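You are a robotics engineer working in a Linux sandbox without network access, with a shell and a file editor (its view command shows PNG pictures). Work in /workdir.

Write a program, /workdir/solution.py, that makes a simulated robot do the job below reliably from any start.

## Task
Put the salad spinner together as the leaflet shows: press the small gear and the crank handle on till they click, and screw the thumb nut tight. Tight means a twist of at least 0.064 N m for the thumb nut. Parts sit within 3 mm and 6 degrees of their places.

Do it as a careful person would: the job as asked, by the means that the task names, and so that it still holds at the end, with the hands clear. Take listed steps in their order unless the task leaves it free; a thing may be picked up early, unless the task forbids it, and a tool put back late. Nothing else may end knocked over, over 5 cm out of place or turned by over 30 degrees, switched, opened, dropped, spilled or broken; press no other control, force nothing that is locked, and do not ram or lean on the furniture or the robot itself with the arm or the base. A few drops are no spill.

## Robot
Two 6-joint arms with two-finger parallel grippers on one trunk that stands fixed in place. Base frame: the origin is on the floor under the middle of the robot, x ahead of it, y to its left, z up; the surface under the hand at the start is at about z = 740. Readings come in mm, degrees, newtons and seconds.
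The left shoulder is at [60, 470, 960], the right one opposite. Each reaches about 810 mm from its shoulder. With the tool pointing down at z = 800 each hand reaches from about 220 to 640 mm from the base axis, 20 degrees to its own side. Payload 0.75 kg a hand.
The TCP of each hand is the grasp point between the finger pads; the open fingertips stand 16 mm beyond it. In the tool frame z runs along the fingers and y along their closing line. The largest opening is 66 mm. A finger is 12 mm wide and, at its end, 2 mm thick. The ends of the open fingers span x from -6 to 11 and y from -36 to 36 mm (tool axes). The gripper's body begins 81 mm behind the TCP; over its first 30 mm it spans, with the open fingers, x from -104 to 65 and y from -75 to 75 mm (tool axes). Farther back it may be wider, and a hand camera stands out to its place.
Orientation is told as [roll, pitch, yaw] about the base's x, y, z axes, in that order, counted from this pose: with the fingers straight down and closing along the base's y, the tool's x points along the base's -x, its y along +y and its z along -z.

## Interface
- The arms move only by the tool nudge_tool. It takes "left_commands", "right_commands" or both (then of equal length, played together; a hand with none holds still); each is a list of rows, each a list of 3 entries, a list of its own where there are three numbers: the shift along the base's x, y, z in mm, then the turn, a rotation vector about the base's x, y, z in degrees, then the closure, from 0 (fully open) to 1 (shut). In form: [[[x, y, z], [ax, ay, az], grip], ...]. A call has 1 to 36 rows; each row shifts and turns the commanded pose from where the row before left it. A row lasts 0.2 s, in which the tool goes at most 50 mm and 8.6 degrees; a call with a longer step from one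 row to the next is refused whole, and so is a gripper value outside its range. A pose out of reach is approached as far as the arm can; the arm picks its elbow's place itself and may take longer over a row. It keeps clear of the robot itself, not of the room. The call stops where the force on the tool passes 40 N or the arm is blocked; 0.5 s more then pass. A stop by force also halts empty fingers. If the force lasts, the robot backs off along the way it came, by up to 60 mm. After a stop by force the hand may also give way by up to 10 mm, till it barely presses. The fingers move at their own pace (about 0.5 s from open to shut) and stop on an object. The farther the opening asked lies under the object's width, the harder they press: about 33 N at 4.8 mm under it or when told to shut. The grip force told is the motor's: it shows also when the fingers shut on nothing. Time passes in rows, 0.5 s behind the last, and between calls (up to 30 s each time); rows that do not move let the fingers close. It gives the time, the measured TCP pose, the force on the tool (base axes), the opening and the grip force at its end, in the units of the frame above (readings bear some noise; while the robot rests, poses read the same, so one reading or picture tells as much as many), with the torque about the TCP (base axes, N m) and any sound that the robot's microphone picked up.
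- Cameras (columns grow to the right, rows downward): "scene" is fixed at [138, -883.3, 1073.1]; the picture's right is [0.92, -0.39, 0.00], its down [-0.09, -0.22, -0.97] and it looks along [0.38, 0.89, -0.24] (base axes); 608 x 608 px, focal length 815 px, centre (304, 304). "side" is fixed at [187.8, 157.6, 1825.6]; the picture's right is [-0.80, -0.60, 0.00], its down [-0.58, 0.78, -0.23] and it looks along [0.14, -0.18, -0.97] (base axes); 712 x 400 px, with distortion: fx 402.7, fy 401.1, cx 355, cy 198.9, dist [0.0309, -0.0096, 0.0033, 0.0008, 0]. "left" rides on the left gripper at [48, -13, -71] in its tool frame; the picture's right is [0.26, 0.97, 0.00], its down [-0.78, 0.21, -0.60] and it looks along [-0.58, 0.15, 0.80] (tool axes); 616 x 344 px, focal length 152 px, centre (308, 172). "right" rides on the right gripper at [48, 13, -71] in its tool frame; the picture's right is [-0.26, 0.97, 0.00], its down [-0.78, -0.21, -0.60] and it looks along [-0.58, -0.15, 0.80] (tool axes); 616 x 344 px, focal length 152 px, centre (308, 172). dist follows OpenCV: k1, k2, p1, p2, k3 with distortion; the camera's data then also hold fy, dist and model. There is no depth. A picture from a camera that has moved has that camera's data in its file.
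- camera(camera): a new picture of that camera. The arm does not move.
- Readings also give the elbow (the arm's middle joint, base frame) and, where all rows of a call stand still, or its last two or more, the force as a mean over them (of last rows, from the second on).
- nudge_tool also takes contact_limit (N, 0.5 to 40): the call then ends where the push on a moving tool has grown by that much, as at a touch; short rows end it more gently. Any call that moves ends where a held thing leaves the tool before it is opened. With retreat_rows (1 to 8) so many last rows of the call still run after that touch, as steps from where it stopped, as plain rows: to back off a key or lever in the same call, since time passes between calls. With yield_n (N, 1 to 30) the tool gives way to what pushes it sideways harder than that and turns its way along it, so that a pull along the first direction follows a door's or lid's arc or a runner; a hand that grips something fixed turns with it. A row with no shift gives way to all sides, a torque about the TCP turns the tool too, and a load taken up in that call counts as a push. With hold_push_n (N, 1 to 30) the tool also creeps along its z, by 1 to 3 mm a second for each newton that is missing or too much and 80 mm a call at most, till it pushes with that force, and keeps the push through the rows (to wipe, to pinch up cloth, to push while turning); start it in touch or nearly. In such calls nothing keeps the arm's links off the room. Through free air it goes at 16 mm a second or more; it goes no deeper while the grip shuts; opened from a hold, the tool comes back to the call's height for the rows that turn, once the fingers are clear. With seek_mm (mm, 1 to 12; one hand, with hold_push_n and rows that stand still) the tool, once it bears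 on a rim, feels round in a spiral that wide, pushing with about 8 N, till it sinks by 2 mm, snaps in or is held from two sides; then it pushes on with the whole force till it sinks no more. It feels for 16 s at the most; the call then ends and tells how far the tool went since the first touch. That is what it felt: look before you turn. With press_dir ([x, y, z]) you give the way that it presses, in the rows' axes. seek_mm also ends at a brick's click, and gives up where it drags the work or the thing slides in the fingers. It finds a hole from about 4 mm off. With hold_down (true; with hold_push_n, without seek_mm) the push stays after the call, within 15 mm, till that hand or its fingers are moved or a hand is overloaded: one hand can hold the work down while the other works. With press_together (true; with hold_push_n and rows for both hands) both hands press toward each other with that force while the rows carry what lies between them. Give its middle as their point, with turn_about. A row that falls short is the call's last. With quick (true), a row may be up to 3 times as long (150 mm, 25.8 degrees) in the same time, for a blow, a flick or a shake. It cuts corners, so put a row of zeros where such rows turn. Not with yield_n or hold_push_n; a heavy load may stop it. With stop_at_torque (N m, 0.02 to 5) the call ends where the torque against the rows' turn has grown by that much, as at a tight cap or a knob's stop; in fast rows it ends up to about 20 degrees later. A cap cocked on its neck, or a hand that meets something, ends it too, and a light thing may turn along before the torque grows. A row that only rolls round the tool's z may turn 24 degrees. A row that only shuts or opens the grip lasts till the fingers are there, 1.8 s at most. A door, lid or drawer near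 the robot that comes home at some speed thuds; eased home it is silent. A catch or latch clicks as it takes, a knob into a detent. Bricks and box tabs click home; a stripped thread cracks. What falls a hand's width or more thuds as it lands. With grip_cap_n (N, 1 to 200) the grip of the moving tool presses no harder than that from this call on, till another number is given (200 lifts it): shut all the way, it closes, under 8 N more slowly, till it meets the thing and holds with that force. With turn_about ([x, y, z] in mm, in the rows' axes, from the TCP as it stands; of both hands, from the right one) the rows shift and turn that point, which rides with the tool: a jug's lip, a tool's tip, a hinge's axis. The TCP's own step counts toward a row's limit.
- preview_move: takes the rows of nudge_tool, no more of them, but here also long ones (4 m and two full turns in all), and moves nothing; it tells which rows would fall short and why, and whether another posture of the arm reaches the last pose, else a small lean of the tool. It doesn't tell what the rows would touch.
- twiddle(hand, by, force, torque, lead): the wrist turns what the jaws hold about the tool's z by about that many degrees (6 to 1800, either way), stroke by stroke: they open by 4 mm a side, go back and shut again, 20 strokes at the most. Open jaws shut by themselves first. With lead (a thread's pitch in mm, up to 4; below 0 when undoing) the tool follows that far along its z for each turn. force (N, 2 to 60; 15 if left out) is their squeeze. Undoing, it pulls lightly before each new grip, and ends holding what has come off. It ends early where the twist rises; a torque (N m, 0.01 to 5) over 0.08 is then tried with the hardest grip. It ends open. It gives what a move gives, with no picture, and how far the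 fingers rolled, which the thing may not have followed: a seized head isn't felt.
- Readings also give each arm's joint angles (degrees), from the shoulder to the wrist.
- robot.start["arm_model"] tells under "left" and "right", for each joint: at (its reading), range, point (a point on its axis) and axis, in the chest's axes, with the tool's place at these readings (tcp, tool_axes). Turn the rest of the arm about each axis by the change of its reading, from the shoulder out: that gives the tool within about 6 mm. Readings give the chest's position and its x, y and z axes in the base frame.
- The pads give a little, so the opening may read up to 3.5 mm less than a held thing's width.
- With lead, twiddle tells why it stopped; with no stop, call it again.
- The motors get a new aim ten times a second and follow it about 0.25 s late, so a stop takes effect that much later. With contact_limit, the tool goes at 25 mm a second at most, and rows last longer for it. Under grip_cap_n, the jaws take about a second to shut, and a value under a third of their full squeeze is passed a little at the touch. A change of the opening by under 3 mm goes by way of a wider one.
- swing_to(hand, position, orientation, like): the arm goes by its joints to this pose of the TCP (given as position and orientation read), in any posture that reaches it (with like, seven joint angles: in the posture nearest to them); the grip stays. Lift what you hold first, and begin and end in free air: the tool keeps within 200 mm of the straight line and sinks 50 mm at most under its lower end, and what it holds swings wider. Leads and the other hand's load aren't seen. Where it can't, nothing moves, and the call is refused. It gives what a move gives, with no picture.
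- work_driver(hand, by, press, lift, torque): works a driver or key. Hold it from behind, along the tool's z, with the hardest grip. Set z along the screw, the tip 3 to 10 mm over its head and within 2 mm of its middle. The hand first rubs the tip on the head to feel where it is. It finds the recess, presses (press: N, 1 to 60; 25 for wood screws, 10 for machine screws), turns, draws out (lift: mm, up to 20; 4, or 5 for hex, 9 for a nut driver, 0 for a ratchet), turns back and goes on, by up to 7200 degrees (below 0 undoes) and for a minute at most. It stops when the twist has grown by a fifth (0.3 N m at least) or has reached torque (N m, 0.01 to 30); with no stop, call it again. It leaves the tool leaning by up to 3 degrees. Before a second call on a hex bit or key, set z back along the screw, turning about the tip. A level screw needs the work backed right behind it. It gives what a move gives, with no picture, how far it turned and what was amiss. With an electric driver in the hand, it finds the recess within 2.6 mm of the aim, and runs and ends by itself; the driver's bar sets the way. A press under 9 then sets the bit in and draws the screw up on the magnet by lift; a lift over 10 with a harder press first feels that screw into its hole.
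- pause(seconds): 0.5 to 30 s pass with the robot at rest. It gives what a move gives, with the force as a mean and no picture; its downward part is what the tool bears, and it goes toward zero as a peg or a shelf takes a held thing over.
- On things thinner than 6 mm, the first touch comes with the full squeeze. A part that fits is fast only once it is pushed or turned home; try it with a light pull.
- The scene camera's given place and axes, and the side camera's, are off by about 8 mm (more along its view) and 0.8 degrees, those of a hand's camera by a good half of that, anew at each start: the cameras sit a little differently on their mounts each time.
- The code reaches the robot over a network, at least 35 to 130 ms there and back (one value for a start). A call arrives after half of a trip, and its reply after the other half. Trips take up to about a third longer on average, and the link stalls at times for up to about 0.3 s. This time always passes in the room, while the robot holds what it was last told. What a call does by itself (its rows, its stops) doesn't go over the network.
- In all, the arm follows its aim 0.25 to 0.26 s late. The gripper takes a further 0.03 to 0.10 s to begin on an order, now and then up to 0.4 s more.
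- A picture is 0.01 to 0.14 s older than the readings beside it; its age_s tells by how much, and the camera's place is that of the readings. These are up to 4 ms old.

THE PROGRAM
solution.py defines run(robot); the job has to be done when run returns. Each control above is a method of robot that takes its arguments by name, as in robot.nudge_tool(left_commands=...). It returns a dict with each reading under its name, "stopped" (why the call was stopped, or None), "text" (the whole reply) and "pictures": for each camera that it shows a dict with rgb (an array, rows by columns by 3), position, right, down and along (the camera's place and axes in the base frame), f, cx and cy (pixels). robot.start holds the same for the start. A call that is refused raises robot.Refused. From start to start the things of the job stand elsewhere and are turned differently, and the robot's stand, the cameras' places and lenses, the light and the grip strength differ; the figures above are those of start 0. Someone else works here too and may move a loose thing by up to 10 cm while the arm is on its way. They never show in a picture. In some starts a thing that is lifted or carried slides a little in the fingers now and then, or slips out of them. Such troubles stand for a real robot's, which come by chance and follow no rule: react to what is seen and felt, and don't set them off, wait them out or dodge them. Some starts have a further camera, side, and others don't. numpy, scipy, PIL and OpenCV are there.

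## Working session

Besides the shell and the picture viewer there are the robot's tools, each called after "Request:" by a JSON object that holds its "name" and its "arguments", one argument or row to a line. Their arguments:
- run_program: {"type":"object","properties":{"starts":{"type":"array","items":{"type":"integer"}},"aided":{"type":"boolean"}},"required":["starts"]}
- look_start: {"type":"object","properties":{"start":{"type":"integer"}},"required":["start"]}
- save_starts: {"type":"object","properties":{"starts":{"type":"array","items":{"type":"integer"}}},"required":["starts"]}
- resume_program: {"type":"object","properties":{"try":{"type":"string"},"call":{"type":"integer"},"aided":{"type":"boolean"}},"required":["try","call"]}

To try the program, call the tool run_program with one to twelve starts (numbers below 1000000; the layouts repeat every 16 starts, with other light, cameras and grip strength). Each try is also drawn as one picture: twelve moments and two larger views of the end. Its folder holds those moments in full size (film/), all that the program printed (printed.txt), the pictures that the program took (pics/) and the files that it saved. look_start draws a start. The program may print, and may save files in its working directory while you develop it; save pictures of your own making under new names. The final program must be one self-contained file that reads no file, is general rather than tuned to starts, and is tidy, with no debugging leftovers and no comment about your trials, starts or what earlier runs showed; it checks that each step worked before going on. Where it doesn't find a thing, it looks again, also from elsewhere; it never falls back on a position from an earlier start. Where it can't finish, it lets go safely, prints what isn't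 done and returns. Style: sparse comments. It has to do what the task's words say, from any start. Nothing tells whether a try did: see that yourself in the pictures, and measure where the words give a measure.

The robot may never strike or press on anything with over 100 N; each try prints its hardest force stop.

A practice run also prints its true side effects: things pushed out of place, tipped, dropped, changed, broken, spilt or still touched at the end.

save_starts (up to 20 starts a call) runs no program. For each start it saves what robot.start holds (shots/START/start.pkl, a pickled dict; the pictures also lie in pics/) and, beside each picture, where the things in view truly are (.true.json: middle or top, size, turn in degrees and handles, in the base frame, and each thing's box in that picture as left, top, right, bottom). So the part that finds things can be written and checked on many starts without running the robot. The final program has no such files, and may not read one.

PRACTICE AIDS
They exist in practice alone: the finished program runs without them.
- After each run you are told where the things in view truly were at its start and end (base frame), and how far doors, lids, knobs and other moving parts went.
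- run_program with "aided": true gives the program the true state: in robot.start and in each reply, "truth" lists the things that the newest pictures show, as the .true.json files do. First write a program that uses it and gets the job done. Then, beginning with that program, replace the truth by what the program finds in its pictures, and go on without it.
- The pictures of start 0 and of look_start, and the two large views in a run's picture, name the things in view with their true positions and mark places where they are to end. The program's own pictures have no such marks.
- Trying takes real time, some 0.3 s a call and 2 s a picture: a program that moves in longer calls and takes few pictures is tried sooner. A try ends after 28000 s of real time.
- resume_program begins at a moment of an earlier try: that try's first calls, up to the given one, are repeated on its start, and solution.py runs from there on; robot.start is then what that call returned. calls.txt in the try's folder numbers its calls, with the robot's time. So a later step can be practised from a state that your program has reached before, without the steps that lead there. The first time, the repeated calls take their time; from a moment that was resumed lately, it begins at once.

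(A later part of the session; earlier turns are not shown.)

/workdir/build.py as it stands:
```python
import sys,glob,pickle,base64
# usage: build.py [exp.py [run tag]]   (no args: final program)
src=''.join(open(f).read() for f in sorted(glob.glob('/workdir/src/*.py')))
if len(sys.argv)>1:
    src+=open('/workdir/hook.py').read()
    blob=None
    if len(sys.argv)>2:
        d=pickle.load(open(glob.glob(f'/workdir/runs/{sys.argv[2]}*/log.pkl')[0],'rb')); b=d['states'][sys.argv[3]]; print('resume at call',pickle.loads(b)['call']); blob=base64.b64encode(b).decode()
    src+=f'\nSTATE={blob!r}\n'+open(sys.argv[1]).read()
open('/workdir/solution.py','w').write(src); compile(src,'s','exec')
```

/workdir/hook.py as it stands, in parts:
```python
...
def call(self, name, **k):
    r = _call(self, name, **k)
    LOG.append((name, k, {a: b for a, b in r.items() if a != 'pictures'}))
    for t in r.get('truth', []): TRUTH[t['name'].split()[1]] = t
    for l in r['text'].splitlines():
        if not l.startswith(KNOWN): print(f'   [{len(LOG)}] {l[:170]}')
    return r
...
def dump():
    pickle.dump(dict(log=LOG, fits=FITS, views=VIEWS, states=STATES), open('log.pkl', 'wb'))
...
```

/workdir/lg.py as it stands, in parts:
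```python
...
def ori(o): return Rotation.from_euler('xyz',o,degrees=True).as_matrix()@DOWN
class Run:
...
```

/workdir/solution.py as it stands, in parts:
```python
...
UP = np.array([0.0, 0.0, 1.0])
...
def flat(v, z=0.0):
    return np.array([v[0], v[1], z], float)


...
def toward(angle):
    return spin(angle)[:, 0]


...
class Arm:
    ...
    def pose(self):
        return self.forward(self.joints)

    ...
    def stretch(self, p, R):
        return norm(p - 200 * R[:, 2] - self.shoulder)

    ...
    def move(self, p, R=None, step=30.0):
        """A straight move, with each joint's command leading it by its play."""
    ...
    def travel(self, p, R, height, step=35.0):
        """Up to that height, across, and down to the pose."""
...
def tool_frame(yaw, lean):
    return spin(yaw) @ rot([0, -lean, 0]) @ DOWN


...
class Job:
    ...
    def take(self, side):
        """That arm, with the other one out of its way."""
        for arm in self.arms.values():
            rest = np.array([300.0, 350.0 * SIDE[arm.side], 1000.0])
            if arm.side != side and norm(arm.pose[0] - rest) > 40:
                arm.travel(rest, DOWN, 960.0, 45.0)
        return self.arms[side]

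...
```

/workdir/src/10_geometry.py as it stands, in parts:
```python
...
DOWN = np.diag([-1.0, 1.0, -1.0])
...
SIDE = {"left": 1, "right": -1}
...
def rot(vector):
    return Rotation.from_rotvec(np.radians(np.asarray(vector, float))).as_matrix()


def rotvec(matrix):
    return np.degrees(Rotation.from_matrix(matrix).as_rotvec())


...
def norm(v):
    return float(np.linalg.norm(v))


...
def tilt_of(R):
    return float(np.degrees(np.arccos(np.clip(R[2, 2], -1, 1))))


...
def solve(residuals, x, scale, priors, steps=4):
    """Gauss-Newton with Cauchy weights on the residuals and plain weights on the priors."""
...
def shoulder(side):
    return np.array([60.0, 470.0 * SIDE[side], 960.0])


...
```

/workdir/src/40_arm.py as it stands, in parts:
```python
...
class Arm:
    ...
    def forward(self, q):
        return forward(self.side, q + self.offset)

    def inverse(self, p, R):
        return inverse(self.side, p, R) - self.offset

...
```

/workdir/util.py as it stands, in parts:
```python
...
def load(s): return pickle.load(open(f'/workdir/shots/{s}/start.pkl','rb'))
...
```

View /workdir/v/a.png

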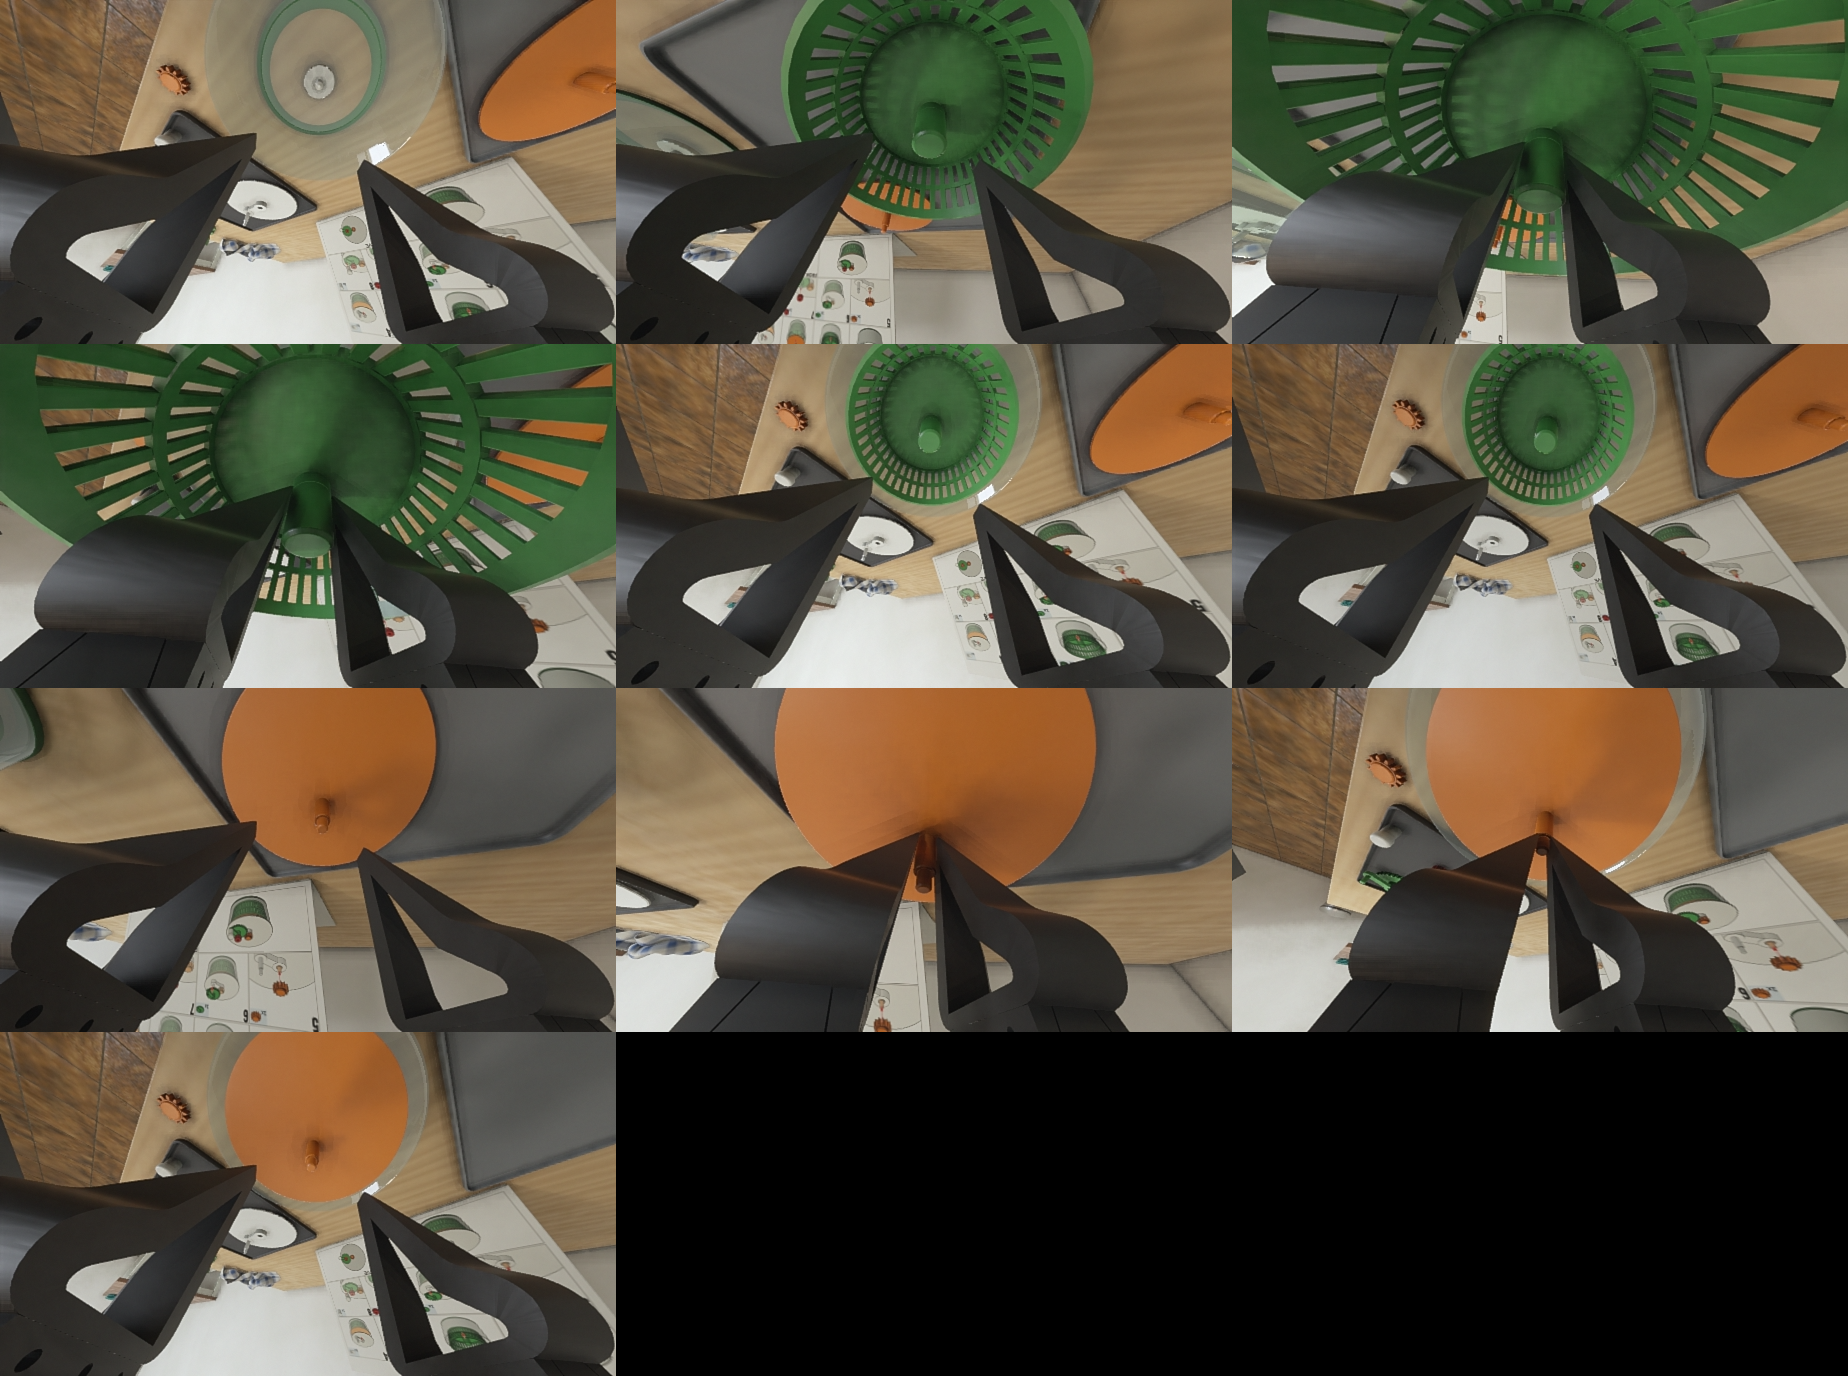

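```bash
cd /workdir && cat > t11.py <<'E'
from lg import *
def jac(h,q):
    p,R=forward(h,q); J=np.zeros((6,6))
    for i in range(6):
        d=np.zeros(6); d[i]=1e-3; p2,R2=forward(h,q+d); J[:3,i]=(p2-p)/1e3/np.radians(1e-3); J[3:,i]=rotvec(R2@R.T)/1e-3
    return J
r=Run(sys.argv[1]); st=load(int(sys.argv[2])); h=sys.argv[3]; a,b=int(sys.argv[4]),int(sys.argv[5])
cp=np.array(st[h+'_position']); cR=ori(st[h+'_orientation']); q0=qc0=inverse(h,cp,cR)
for i,(n,k,x) in enumerate(r.log):
    if n!='nudge_tool' or h+'_commands' not in k: continue
    for d,w,g in k[h+'_commands']: cp=cp+d; cR=rot(w)@cR
    p=np.array(x[h+'_position']); R=ori(x[h+'_orientation']); q=inverse(h,p,R); qc=inverse(h,cp,cR)
    tau=jac(h,q).T@np.r_[x[h+'_ft_force'],x[h+'_torque']]; s=[1,2,4]
    if a<=i+1<=b: print(i+1,'q',q[s],'dqc',(qc-qc0)[s],'dq',(q-q0)[s],'lead',(qc-q)[s],'tau',tau[s],'d %.0f'%norm(cp-200*cR[:,2]-shoulder(h)))
    q0,qc0=q,qc
E
python3 t11.py 010 4 left 28 100
```

```text
28 q [55.08 33.66 81.37] dqc [ 71.45 -80.69  -1.75] dq [ 72.35 -82.06   0.04] lead [-1.27  2.89 -2.32] tau [1.54 2.91 2.65] d 591
30 q [ 10.48 108.35  50.97] dqc [-43.7  72.7 -29.5] dq [-44.6   74.69 -30.4 ] lead [-0.36  0.9  -1.42] tau [-0.05 -2.32 -1.32] d 398
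31 q [ 19.19 114.01  37.5 ] dqc [ 11.09   4.39 -13.41] dq [  8.71   5.66 -13.47] lead [ 2.02 -0.38 -1.36] tau [-1.05 -1.1  -0.24] d 380
33 q [ 23.8  114.02  33.07] dqc [ 4.37  0.04 -4.64] dq [ 4.61  0.01 -4.44] lead [ 1.78 -0.35 -1.57] tau [-0.87 -0.51  0.02] d 380
34 q [ 23.84 114.04  32.62] dqc [-1.52 -0.71  0.54] dq [ 0.04  0.02 -0.45] lead [ 0.23 -1.08 -0.57] tau [ 2.3   1.14 -0.05] d 383
35 q [ 26.01 114.44  29.75] dqc [ 3.68  0.85 -2.86] dq [ 2.17  0.4  -2.87] lead [ 1.73 -0.63 -0.56] tau [-1.21 -1.18 -0.26] d 379
36 q [ 26.05 114.57  29.58] dqc [ 0.04  0.19 -0.22] dq [ 0.04  0.13 -0.17] lead [ 1.74 -0.57 -0.62] tau [-0.72 -0.78 -0.13] d 379
37 q [ 26.13 114.53  29.74] dqc [0. 0. 0.] dq [ 0.08 -0.03  0.16] lead [ 1.66 -0.54 -0.78] tau [-2.52 -1.16  0.04] d 379
38 q [ 22.92 113.97  33.7 ] dqc [-4.99 -0.84  4.12] dq [-3.21 -0.56  3.96] lead [-0.12 -0.81 -0.62] tau [2.45 1.35 0.  ] d 382
40 q [ 14.05 110.    46.75] dqc [-9.16 -3.24 12.4 ] dq [-8.88 -3.97 13.05] lead [-0.4  -0.08 -1.27] tau [2.18 1.41 0.01] d 395
41 q [53.98 42.28 74.44] dqc [ 41.96 -70.61  29.9 ] dq [ 39.94 -67.71  27.69] lead [ 1.62 -2.98  0.94] tau [2.39 3.7  2.7 ] d 588
43 q [61.38 26.46 83.76] dqc [  6.56 -14.44   8.63] dq [  7.39 -15.82   9.32] lead [ 0.79 -1.6   0.25] tau [2.   3.16 3.04] d 602
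44 q [60.56 28.97 82.67] dqc [-3.15  3.79 -1.74] dq [-0.82  2.5  -1.09] lead [-1.55 -0.31 -0.39] tau [-0.43 -3.06 -3.8 ] d 599
45 q [60.49 27.8  83.71] dqc [ 1.82 -2.56  1.84] dq [-0.08 -1.17  1.05] lead [ 0.34 -1.7   0.4 ] tau [2.71 2.83 1.99] d 601
46 q [60.4  27.34 83.97] dqc [-0.02  0.73 -0.41] dq [-0.09 -0.46  0.25] lead [ 0.41 -0.5  -0.27] tau [-0.58 -0.37 -0.05] d 600
47 q [60.4  27.77 83.53] dqc [-1.88  1.8  -1.32] dq [ 0.    0.43 -0.44] lead [-1.48  0.87 -1.15] tau [-0.24 -2.09 -2.68] d 599
48 q [60.21 29.56 82.44] dqc [-0.51  1.4  -0.89] dq [-0.19  1.79 -1.09] lead [-1.79  0.48 -0.94] tau [-0.58 -3.13 -3.75] d 598
49 q [60.16 28.91 83.03] dqc [ 2.12 -3.02  2.01] dq [-0.04 -0.65  0.59] lead [ 0.37 -1.9   0.47] tau [2.63 2.66 1.81] d 600
50 q [60.37 38.26 72.37] dqc [  0.62  10.75 -11.7 ] dq [  0.21   9.35 -10.66] lead [ 0.78 -0.49 -0.57] tau [-1.23 -0.98 -0.36] d 590
51 q [60.85 39.19 70.96] dqc [ 0.57  0.6  -1.17] dq [ 0.48  0.93 -1.41] lead [ 0.88 -0.83 -0.33] tau [-1.66 -1.21 -0.36] d 589
52 q [61.32 38.94 70.94] dqc [ 0.99 -2.19  1.36] dq [ 0.47 -0.25 -0.02] lead [ 1.41 -2.76  1.05] tau [1.84 3.54 2.92] d 592
53 q [62.66 36.58 72.36] dqc [ 0.78 -1.21  0.7 ] dq [ 1.34 -2.36  1.42] lead [ 0.85 -1.61  0.33] tau [2.59 3.92 3.07] d 593
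54 q [62.6  36.36 72.54] dqc [-1.24  0.6  -0.45] dq [-0.06 -0.21  0.18] lead [-0.33 -0.79 -0.3 ] tau [ 0.76 -0.12 -0.55] d 592
55 q [62.57 37.71 72.02] dqc [0.45 0.32 0.19] dq [-0.02  1.34 -0.52] lead [ 0.13 -1.82  0.41] tau [-1.21 -2.73 -2.4 ] d 592
56 q [62.49 38.04 71.07] dqc [ 0.58  0.48 -1.28] dq [-0.08  0.33 -0.95] lead [ 0.8  -1.66  0.07] tau [-0.93 -1.49 -1.13] d 592
57 q [62.74 39.45 70.3 ] dqc [ 1.29  0.46 -0.09] dq [ 0.25  1.41 -0.77] lead [ 1.83 -2.62  0.75] tau [-1.51 -1.14 -0.39] d 591
58 q [63.97 37.76 70.27] dqc [ 0.79 -1.08 -0.96] dq [ 1.23 -1.69 -0.03] lead [ 1.4  -2.   -0.18] tau [0.2  3.24 3.54] d 592
59 q [63.79 38.25 68.75] dqc [-1.11  0.9  -1.21] dq [-0.18  0.49 -1.52] lead [ 0.46 -1.59  0.13] tau [-1.05 -1.56 -1.1 ] d 591
60 q [63.52 38.88 68.19] dqc [1.29 0.36 0.25] dq [-0.27  0.63 -0.56] lead [ 2.02 -1.86  0.93] tau [-8.8  -6.27 -2.2 ] d 591
61 q [63.52 38.98 67.7 ] dqc [-0.85 -0.34 -1.04] dq [-0.01  0.1  -0.49] lead [ 1.18 -2.3   0.38] tau [-6.   -4.05 -1.21] d 591
62 q [63.51 38.99 67.8 ] dqc [0. 0. 0.] dq [-0.01  0.01  0.1 ] lead [ 1.19 -2.31  0.28] tau [1.38 1.51 0.87] d 591
63 q [62.22 37.49 71.09] dqc [-3.23 -1.9   4.25] dq [-1.28 -1.5   3.29] lead [-0.75 -2.71  1.24] tau [ 2.14  0.75 -0.4 ] d 593
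64 q [55.4  31.89 83.71] dqc [-7.42 -3.69 11.1 ] dq [-6.82 -5.6  12.62] lead [-1.35 -0.79 -0.28] tau [ 1.89  0.81 -0.25] d 597
65 q [52.75 35.97 79.58] dqc [-2.73  4.98 -4.49] dq [-2.66  4.08 -4.13] lead [-1.43  0.11 -0.64] tau [-1.27 -3.58 -3.5 ] d 592
67 q [52.67 36.09 79.65] dqc [-0.04  0.25 -0.03] dq [-0.08  0.12  0.06] lead [-1.39  0.24 -0.73] tau [ 1.93  0.75 -0.34] d 592
69 q [46.67 48.64 74.6 ] dqc [-3.16  9.85 -3.55] dq [-6.   12.55 -5.05] lead [ 1.44 -2.46  0.77] tau [1.85 3.56 2.59] d 578
70 q [52.26 53.42 64.63] dqc [  5.51   5.65 -10.3 ] dq [ 5.59  4.78 -9.97] lead [ 1.37 -1.59  0.44] tau [-1.03 -0.85 -0.23] d 568
72 q [54.46 54.77 61.38] dqc [ 2.21  1.5  -3.55] dq [ 2.2   1.35 -3.25] lead [ 1.38 -1.44  0.14] tau [-1.53 -0.99 -0.16] d 566
73 q [56.35 54.78 59.78] dqc [ 1.77  0.33 -2.23] dq [ 1.89  0.01 -1.6 ] lead [ 1.25 -1.12 -0.49] tau [-0.66  0.38  0.72] d 565
74 q [56.5 54.7 59.5] dqc [ 0.28 -1.07  0.49] dq [ 0.15 -0.07 -0.28] lead [ 1.39 -2.11  0.27] tau [-0.13  1.48  1.5 ] d 567
75 q [56.64 54.42 59.54] dqc [0. 0. 0.] dq [ 0.14 -0.28  0.05] lead [ 1.25 -1.83  0.22] tau [1.17 3.17 2.27] d 567
76 q [55.2  53.86 62.24] dqc [-3.63 -0.56  2.79] dq [-1.44 -0.56  2.7 ] lead [-0.95 -1.83  0.32] tau [3.28 1.72 0.07] d 568
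78 q [50.57 46.76 73.97] dqc [-4.97 -6.23 11.2 ] dq [-4.63 -7.1  11.73] lead [-1.29 -0.96 -0.21] tau [ 2.9   1.34 -0.2 ] d 579
79 q [60.05 29.06 81.29] dqc [ 10.96 -17.35   7.37] dq [  9.47 -17.7    7.32] lead [ 0.19 -0.61 -0.15] tau [2.59 3.52 2.96] d 599
81 q [59.55 27.56 83.39] dqc [-3.35  0.23  1.37] dq [-0.5  -1.5   2.11] lead [-2.65  1.13 -0.89] tau [ 2.04  0.58 -0.67] d 599
82 q [57.95 28.29 82.86] dqc [-1.58  1.47 -1.13] dq [-1.59  0.73 -0.53] lead [-2.64  1.87 -1.49] tau [-0.62 -2.91 -3.52] d 598
83 q [56.05 32.4  80.45] dqc [-0.9   2.55 -1.66] dq [-1.9   4.11 -2.41] lead [-1.64  0.31 -0.73] tau [-0.95 -3.4  -3.68] d 595
84 q [56.04 32.43 80.13] dqc [ 1.83 -0.95  0.22] dq [-0.01  0.03 -0.31] lead [ 0.21 -0.66 -0.2 ] tau [1.1  1.54 1.23] d 596
85 q [57.5  29.43 82.46] dqc [ 1.77 -3.1   2.23] dq [ 1.47 -3.    2.33] lead [ 0.51 -0.77 -0.29] tau [2.21 3.16 2.73] d 599
86 q [57.77 29.52 81.91] dqc [ 0.04  0.95 -0.7 ] dq [ 0.26  0.09 -0.55] lead [ 0.28  0.1  -0.44] tau [1.35 2.01 1.75] d 598
87 q [57.96 29.59 82.15] dqc [-1.91  0.93 -0.42] dq [0.2  0.07 0.23] lead [-1.82  0.96 -1.09] tau [-0.21 -2.5  -3.18] d 597
88 q [57.84 31.43 80.23] dqc [-0.42  2.93 -2.71] dq [-0.13  1.84 -1.91] lead [-2.11  2.04 -1.89] tau [-0.72 -2.59 -2.83] d 595
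89 q [57.41 33.78 78.81] dqc [-0.23  0.97 -0.74] dq [-0.42  2.35 -1.43] lead [-1.92  0.66 -1.2 ] tau [ 0.82 -1.14 -1.91] d 594
90 q [57.5  31.91 79.89] dqc [ 2.4  -3.57  2.28] dq [ 0.08 -1.87  1.09] lead [ 0.4  -1.04 -0.01] tau [2.21 3.25 2.7 ] d 597
91 q [57.46 31.16 80.28] dqc [-1.65  1.77 -1.22] dq [-0.04 -0.75  0.39] lead [-1.21  1.48 -1.62] tau [-0.27 -0.49 -0.42] d 595
92 q [57.37 34.66 77.46] dqc [-0.82  3.21 -2.4 ] dq [-0.08  3.5  -2.82] lead [-1.95  1.19 -1.2 ] tau [-0.98 -3.22 -3.3 ] d 592
93 q [57.51 34.36 78.13] dqc [ 1.53 -2.61  2.18] dq [ 0.14 -0.3   0.67] lead [-0.55 -1.12  0.31] tau [2.27 1.93 0.92] d 595
94 q [57.68 30.24 81.28] dqc [ 1.26 -4.3   3.04] dq [ 0.17 -4.12  3.15] lead [ 0.54 -1.29  0.2 ] tau [2.37 3.26 2.7 ] d 599
95 q [57.89 29.21 82.31] dqc [-0.74  0.96 -0.32] dq [ 0.2  -1.03  1.03] lead [-0.41  0.69 -1.15] tau [2.29 2.74 2.1 ] d 598
96 q [57.85 29.18 82.47] dqc [ 0.02 -0.45  0.7 ] dq [-0.03 -0.03  0.16] lead [-0.35  0.27 -0.61] tau [0.02 0.28 0.37] d 598
97 q [58.44 26.83 83.83] dqc [ 0.28 -1.47  0.77] dq [ 0.59 -2.35  1.36] lead [-0.67  1.15 -1.2 ] tau [0.39 0.43 0.4 ] d 600
98 q [58.71 26.08 84.22] dqc [0. 0. 0.] dq [ 0.26 -0.75  0.39] lead [-0.93  1.91 -1.59] tau [0.98 2.15 2.34] d 600
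99 q [60.23 17.7  91.78] dqc [-0.39 -6.47  6.46] dq [ 1.52 -8.38  7.56] lead [-2.84  3.81 -2.69] tau [ 0.55 -0.29 -0.93] d 604
100 q [53.49 35.83 79.89] dqc [ -6.14  16.32 -11.09] dq [ -6.74  18.14 -11.89] lead [-2.25  1.99 -1.89] tau [-1.23 -3.65 -3.63] d 590
```

```bash
cd /workdir
cat > x2.py <<'E'
def run(robot):
    j=Job(robot); a=j.take('right'); u=toward(40)
    def raw(d,n=1,w=(0,0,0)):
        q0=a.joints; p0=a.pose[0]
        j.link.call('nudge_tool',right_commands=[[list(np.array(d)/n),list(np.array(w)/n),0]]*n)
        e=a.pose[0]-p0; return f'({e@u:.1f},{e[2]:.1f}|{(a.joints-q0)[2]:.2f})'
    for r in (450,530,555,575):
        p=flat(a.shoulder+u*r,880); R=tool_frame(40,0)
        a.travel(p-u*15,R,950); a.move(p,R)
        print('r',r,'d',round(a.stretch(*a.pose)),'still',*[raw([0,0,0]) for i in range(3)])
        for name,d in (('out',u*3),('in',-u*3),('down',-UP*6),('up',UP*6)):
            print('  ',name,*[raw(d)+raw([0,0,0])+' ' for i in range(3)],raw([0,0,0],5))
    dump()
E
python3 build.py x2.py
```

```text
(no output)
```

Request:
{"name": "run_program", "arguments": {
  "starts": [4],
  "aided": true
}}

```text
start 4: the program ran to its end; ended at 135 s after 140 calls; force stops 0; side effects: none; picture: runs/011_start4/film.png
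truly, at the start (base frame, mm): spinner bowl middle [420.0, -29.0, 783.0], turned 83.0 degrees; spinner basket middle [429.0, 288.0, 776.0], turned -89.0 degrees; drive disc middle [584.0, 187.0, 766.0], turned -89.0 degrees; spinner lid middle [552.0, -310.0, 771.0], turned -90.0 degrees; crank wheel middle [372.0, -429.0, 762.0], turned 149.0 degrees; small gear middle [306.0, -170.0, 747.0], turned -55.0 degrees; thumb nut middle [422.0, -301.0, 751.0], turned -22.0 degrees; crank handle middle [334.0, -263.0, 759.0], turned -91.0 degrees; black parts tray middle [490.0, -355.0, 746.0], turned -90.0 degrees; grey parts tray middle [505.0, 240.0, 746.0], turned -89.0 degrees; green napkin middle [497.0, -686.0, 758.0]
truly, at the end (base frame, mm): spinner bowl middle [420.0, -29.0, 783.0], turned 83.0 degrees; spinner basket middle [429.0, 288.0, 776.0], turned -89.0 degrees; drive disc middle [584.0, 187.0, 766.0], turned -89.0 degrees; spinner lid middle [552.0, -310.0, 771.0], turned -90.0 degrees; crank wheel middle [372.0, -429.0, 762.0], turned 149.0 degrees; small gear middle [306.0, -170.0, 747.0], turned -55.0 degrees; thumb nut middle [422.0, -301.0, 751.0], turned -22.0 degrees; crank handle middle [334.0, -263.0, 759.0], turned -91.0 degrees; black parts tray middle [490.0, -355.0, 746.0], turned -90.0 degrees; spinner leaflet middle [810.0, -54.0, 873.0], turned -86.0 degrees; grey parts tray middle [505.0, 240.0, 746.0], turned -89.0 degrees
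r 450 d 463 still (0.5,0.1|-0.15) (0.2,-0.1|-0.05) (0.1,0.1|-0.03)
   out (3.0,-0.5|-0.83)(0.6,0.0|-0.17)  (2.6,-0.6|-0.70)(0.2,0.0|-0.05)  (3.1,1.0|-0.97)(0.2,0.1|-0.07)  (0.2,0.1|-0.07)
   in (-0.0,-0.1|0.01)(-0.1,-0.1|0.03)  (-3.9,-3.1|0.75)(-0.1,-0.1|0.05)  (-2.6,-3.8|0.72)(-0.3,-0.4|0.13)  (-0.1,0.2|0.03)
   down (-2.2,-4.1|1.02)(-0.1,0.0|0.04)  (1.8,-1.1|0.17)(0.0,0.0|-0.00)  (1.4,-1.0|0.16)(-0.9,-1.0|0.32)  (-0.2,-0.3|0.08)
   up (-1.8,-0.0|-0.08)(-0.1,0.1|0.03)  (-1.4,1.2|-0.27)(-0.2,0.3|-0.06)  (-0.9,1.7|-0.24)(0.1,0.5|-0.07)  (0.4,0.7|-0.08)
r 530 d 542 still (0.4,0.3|-0.21) (0.1,-0.0|-0.03) (0.0,0.0|0.00)
   out (4.3,-0.8|-1.72)(0.2,0.0|-0.07)  (3.2,-0.1|-1.22)(0.1,0.0|-0.06)  (2.3,0.1|-1.18)(0.1,0.1|-0.07)  (0.1,0.0|0.09)
   in (-1.2,-1.6|0.24)(-0.1,-0.1|0.07)  (-3.8,-6.7|1.20)(-0.1,-0.1|0.07)  (-3.6,-3.5|1.11)(0.0,0.1|-0.01)  (-0.1,0.3|0.00)
   down (-0.3,-4.4|0.92)(0.0,0.1|-0.01)  (-0.1,-3.1|0.59)(-0.1,-0.0|0.03)  (0.0,-4.1|0.88)(-0.1,-0.1|0.07)  (-0.1,-0.1|0.03)
   up (-2.1,0.2|-0.00)(0.0,0.3|-0.02)  (-0.1,3.7|-0.66)(0.2,0.4|-0.12)  (0.9,4.5|-0.89)(0.1,0.9|0.03)  (0.3,0.6|-0.03)
r 555 d 566 still (0.3,0.3|-0.18) (0.1,0.1|-0.05) (0.1,-0.0|-0.07)
   out (2.3,-0.5|-1.34)(0.6,0.5|-0.21)  (3.2,-0.8|-1.69)(0.1,0.2|-0.07)  (2.5,-0.6|-1.58)(0.1,0.2|0.14)  (0.2,0.0|-0.13)
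   in (-2.5,-4.1|0.72)(-0.1,-0.2|0.10)  (-2.7,-5.8|0.99)(-0.1,0.0|0.04)  (-4.0,-3.4|1.78)(-0.2,0.0|0.12)  (0.0,0.3|-0.03)
   down (1.0,-2.6|0.66)(-0.0,0.1|-0.01)  (-0.2,-3.5|0.81)(-0.1,-0.1|0.04)  (-0.5,-4.8|0.87)(-0.1,-0.1|0.04)  (-0.1,-0.0|0.07)
   up (-1.5,0.0|0.04)(0.1,0.3|0.11)  (-1.3,3.0|-0.67)(0.2,0.5|0.03)  (-0.8,3.0|-0.41)(0.1,0.4|-0.11)  (0.2,1.0|-0.01)
r 575 d 588 still (0.2,0.1|0.08) (0.1,0.1|-0.12) (0.0,0.0|0.00)
   out (2.3,-0.8|-2.01)(0.1,0.1|-0.13)  (3.2,-0.2|-2.80)(0.1,0.1|-0.15)  (3.2,-0.4|-3.12)(0.1,0.1|-0.11)  (0.1,0.0|-0.08)
   in (-2.9,-8.2|1.52)(-0.1,-0.0|0.07)  (-4.2,-6.6|3.16)(-0.1,-0.1|0.14)  (-2.6,-1.2|2.13)(-0.1,-0.0|0.06)  (-0.0,0.3|-0.04)
   down (0.7,-2.3|0.59)(-0.1,-0.0|0.39)  (-0.5,-6.3|0.94)(-0.0,0.1|-0.01)  (-1.8,-7.3|1.43)(-0.0,0.1|0.24)  (-0.1,0.3|0.01)
   up (-1.0,1.2|-0.18)(0.1,0.4|-0.10)  (-0.7,4.3|-0.54)(0.1,0.5|0.09)  (1.4,8.0|-1.62)(0.1,0.4|-0.11)  (0.3,0.9|-0.09)
```

```bash
cd /workdir && cat > t12.py <<'E'
from lg import *
def logof(tag):
    d=pickle.load(open(glob.glob(f'/workdir/runs/{tag}*/log.pkl')[0],'rb')); return d['log'] if isinstance(d,dict) else d
for tag,s in (('008',0),('009_start2',2),('009_start12',12),('009_start13',13),('009_start15',15),('010',4),('011',4)):
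  L=logof(tag); st=load(s)
  for h in SIDE:
    cp=np.array(st[h+'_position']); cR=ori(st[h+'_orientation']); q0=inverse(h,cp,cR); D=[]
    for i,(n,k,x) in enumerate(L):
        if n!='nudge_tool' or h+'_commands' not in k: continue
        rows=k[h+'_commands']
        for d,w,g in rows[:-1]: cp=cp+d; cR=rot(w)@cR
        qb=inverse(h,cp,cR); d,w,g=rows[-1]; cp=cp+d; cR=rot(w)@cR
        p=np.array(x[h+'_position']); R=ori(x[h+'_orientation']); q=inverse(h,p,R); qc=inverse(h,cp,cR)
        if x['stopped'] or 'out of reach' in x['text']: break
        wr=p-200*R[:,2]-shoulder(h)
        way=np.where((abs(q-q0)>.2)&((qc-qb)*(q-q0)>0),np.sign(q-q0),0)
        if norm(wr)<575 and tilt_of(R@DOWN)<20: D.append(np.r_[qc-q,way,(norm(wr[:2])-450)/100,(wr[2]-100)/100,q[5]/90])
        q0=q
    D=np.array(D)
    if len(D)<14: continue
    o=f'{tag} {h} n={len(D)}'
    for j in range(6):
        m=D[:,6+j]!=0; s_=D[m,6+j]; r=D[m,12]
        A=np.c_[s_,s_*r,np.ones(m.sum()),r,D[m,13]]; c=np.linalg.solve(A.T@A+np.diag([1e-6,.3,1e-6,.3,.3]),A.T@D[m,j])
        o+=f' | {c[0]:.2f}{c[1]:+.2f}r sd{np.std(A@c-D[m,j]):.2f}'+(f' sag{c[3]:+.2f}' if j in(1,2) else '')
    print(o)
E
python3 t12.py
```

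```text
008 left n=21 | 0.10-0.00r sd0.11 | 1.01+0.09r sd0.47 sag-0.63 | 0.48+0.17r sd0.10 sag-0.14 | 0.25+0.16r sd0.08 | 0.37+0.13r sd0.21 | 0.36+0.23r sd0.06
008 right n=21 | 0.06+0.03r sd0.12 | 0.96+0.24r sd0.09 sag-0.24 | 0.61-0.32r sd0.33 sag+0.07 | 0.06-0.09r sd0.12 | 0.04-0.08r sd0.13 | 0.14-0.11r sd0.19
009_start2 left n=21 | -0.06-0.03r sd0.27 | 0.92+0.17r sd0.31 sag-0.31 | 0.29-0.11r sd0.45 sag-0.51 | -0.19+0.04r sd0.71 | 0.03+0.07r sd0.45 | -0.06+0.02r sd0.57
009_start12 right n=16 | 0.10+0.10r sd0.17 | 0.86+0.26r sd0.30 sag+0.06 | 0.93-0.32r sd0.37 sag+0.21 | -0.15+0.09r sd0.62 | 0.16+0.26r sd0.43 | -0.08+0.01r sd0.35
009_start13 left n=20 | -0.01+0.04r sd0.32 | 0.96+0.18r sd0.22 sag-0.46 | 0.39-0.09r sd0.20 sag-0.40 | 0.03+0.02r sd0.80 | -0.07-0.19r sd0.41 | -0.01+0.06r sd0.68
009_start13 right n=25 | 0.12-0.06r sd0.16 | 0.82+0.17r sd0.24 sag-0.37 | 0.65+0.10r sd0.30 sag-0.22 | 0.16-0.07r sd0.18 | 0.25-0.09r sd0.36 | 0.09-0.20r sd0.23
009_start15 left n=19 | -0.04+0.03r sd0.25 | 0.91+0.14r sd0.13 sag-0.34 | 0.43-0.11r sd0.31 sag-0.53 | 0.04-0.30r sd0.68 | -0.05+0.32r sd0.42 | -0.01+0.13r sd0.72
010 left n=22 | 0.05-0.01r sd0.20 | 0.99+0.13r sd0.27 sag-0.50 | 0.23-0.00r sd0.41 sag-0.48 | 0.20+0.12r sd0.16 | 0.20+0.04r sd0.35 | 0.05-0.02r sd0.19
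011 right n=102 | 0.17+0.04r sd0.05 | 0.51+0.56r sd0.13 sag-0.47 | 0.53+0.01r sd0.28 sag-0.21 | 0.12+0.03r sd0.01 | 0.26+0.06r sd0.15 | 0.08+0.04r sd0.05
```

```bash
cd /workdir && ls && wc -l src/* *.py
```

```text
arm0.py
base.py
build.py
cal.pkl
dev.py
e1.py
e2.py
e3.py
e4.py
e5.py
e6.py
e7.py
fing.pkl
fing.py
fing2.py
hook.py
kin.py
kin_.py
lg.py
pics
plot.py
runs
shots
solution.py
src
start0
sv.pkl
t1.py
t10.py
t11.py
t12.py
t2.py
t3.py
t4.py
t5.py
t6.py
t7.py
t8.py
t9.py
util.py
v
vis0.py
vis0_.py
x1.py
x2.py
   111 src/10_geometry.py
   166 src/20_vision.py
   109 src/30_shapes.py
   100 src/35_find.py
   198 src/40_arm.py
   157 src/50_job.py
    36 arm0.py
    27 base.py
    10 build.py
    37 dev.py
    15 e1.py
    32 e2.py
    28 e3.py
    22 e4.py
    16 e5.py
    26 e6.py
    33 e7.py
    52 fing.py
    42 fing2.py
    52 hook.py
    28 kin.py
    27 kin_.py
    24 lg.py
    16 plot.py
   908 solution.py
     7 t1.py
    19 t10.py
    15 t11.py
    26 t12.py
    19 t2.py
     7 t3.py
    18 t4.py
    19 t5.py
    19 t6.py
    11 t7.py
    11 t8.py
    11 t9.py
    16 util.py
    30 vis0.py
    29 vis0_.py
    28 x1.py
    13 x2.py
  2570 total
```

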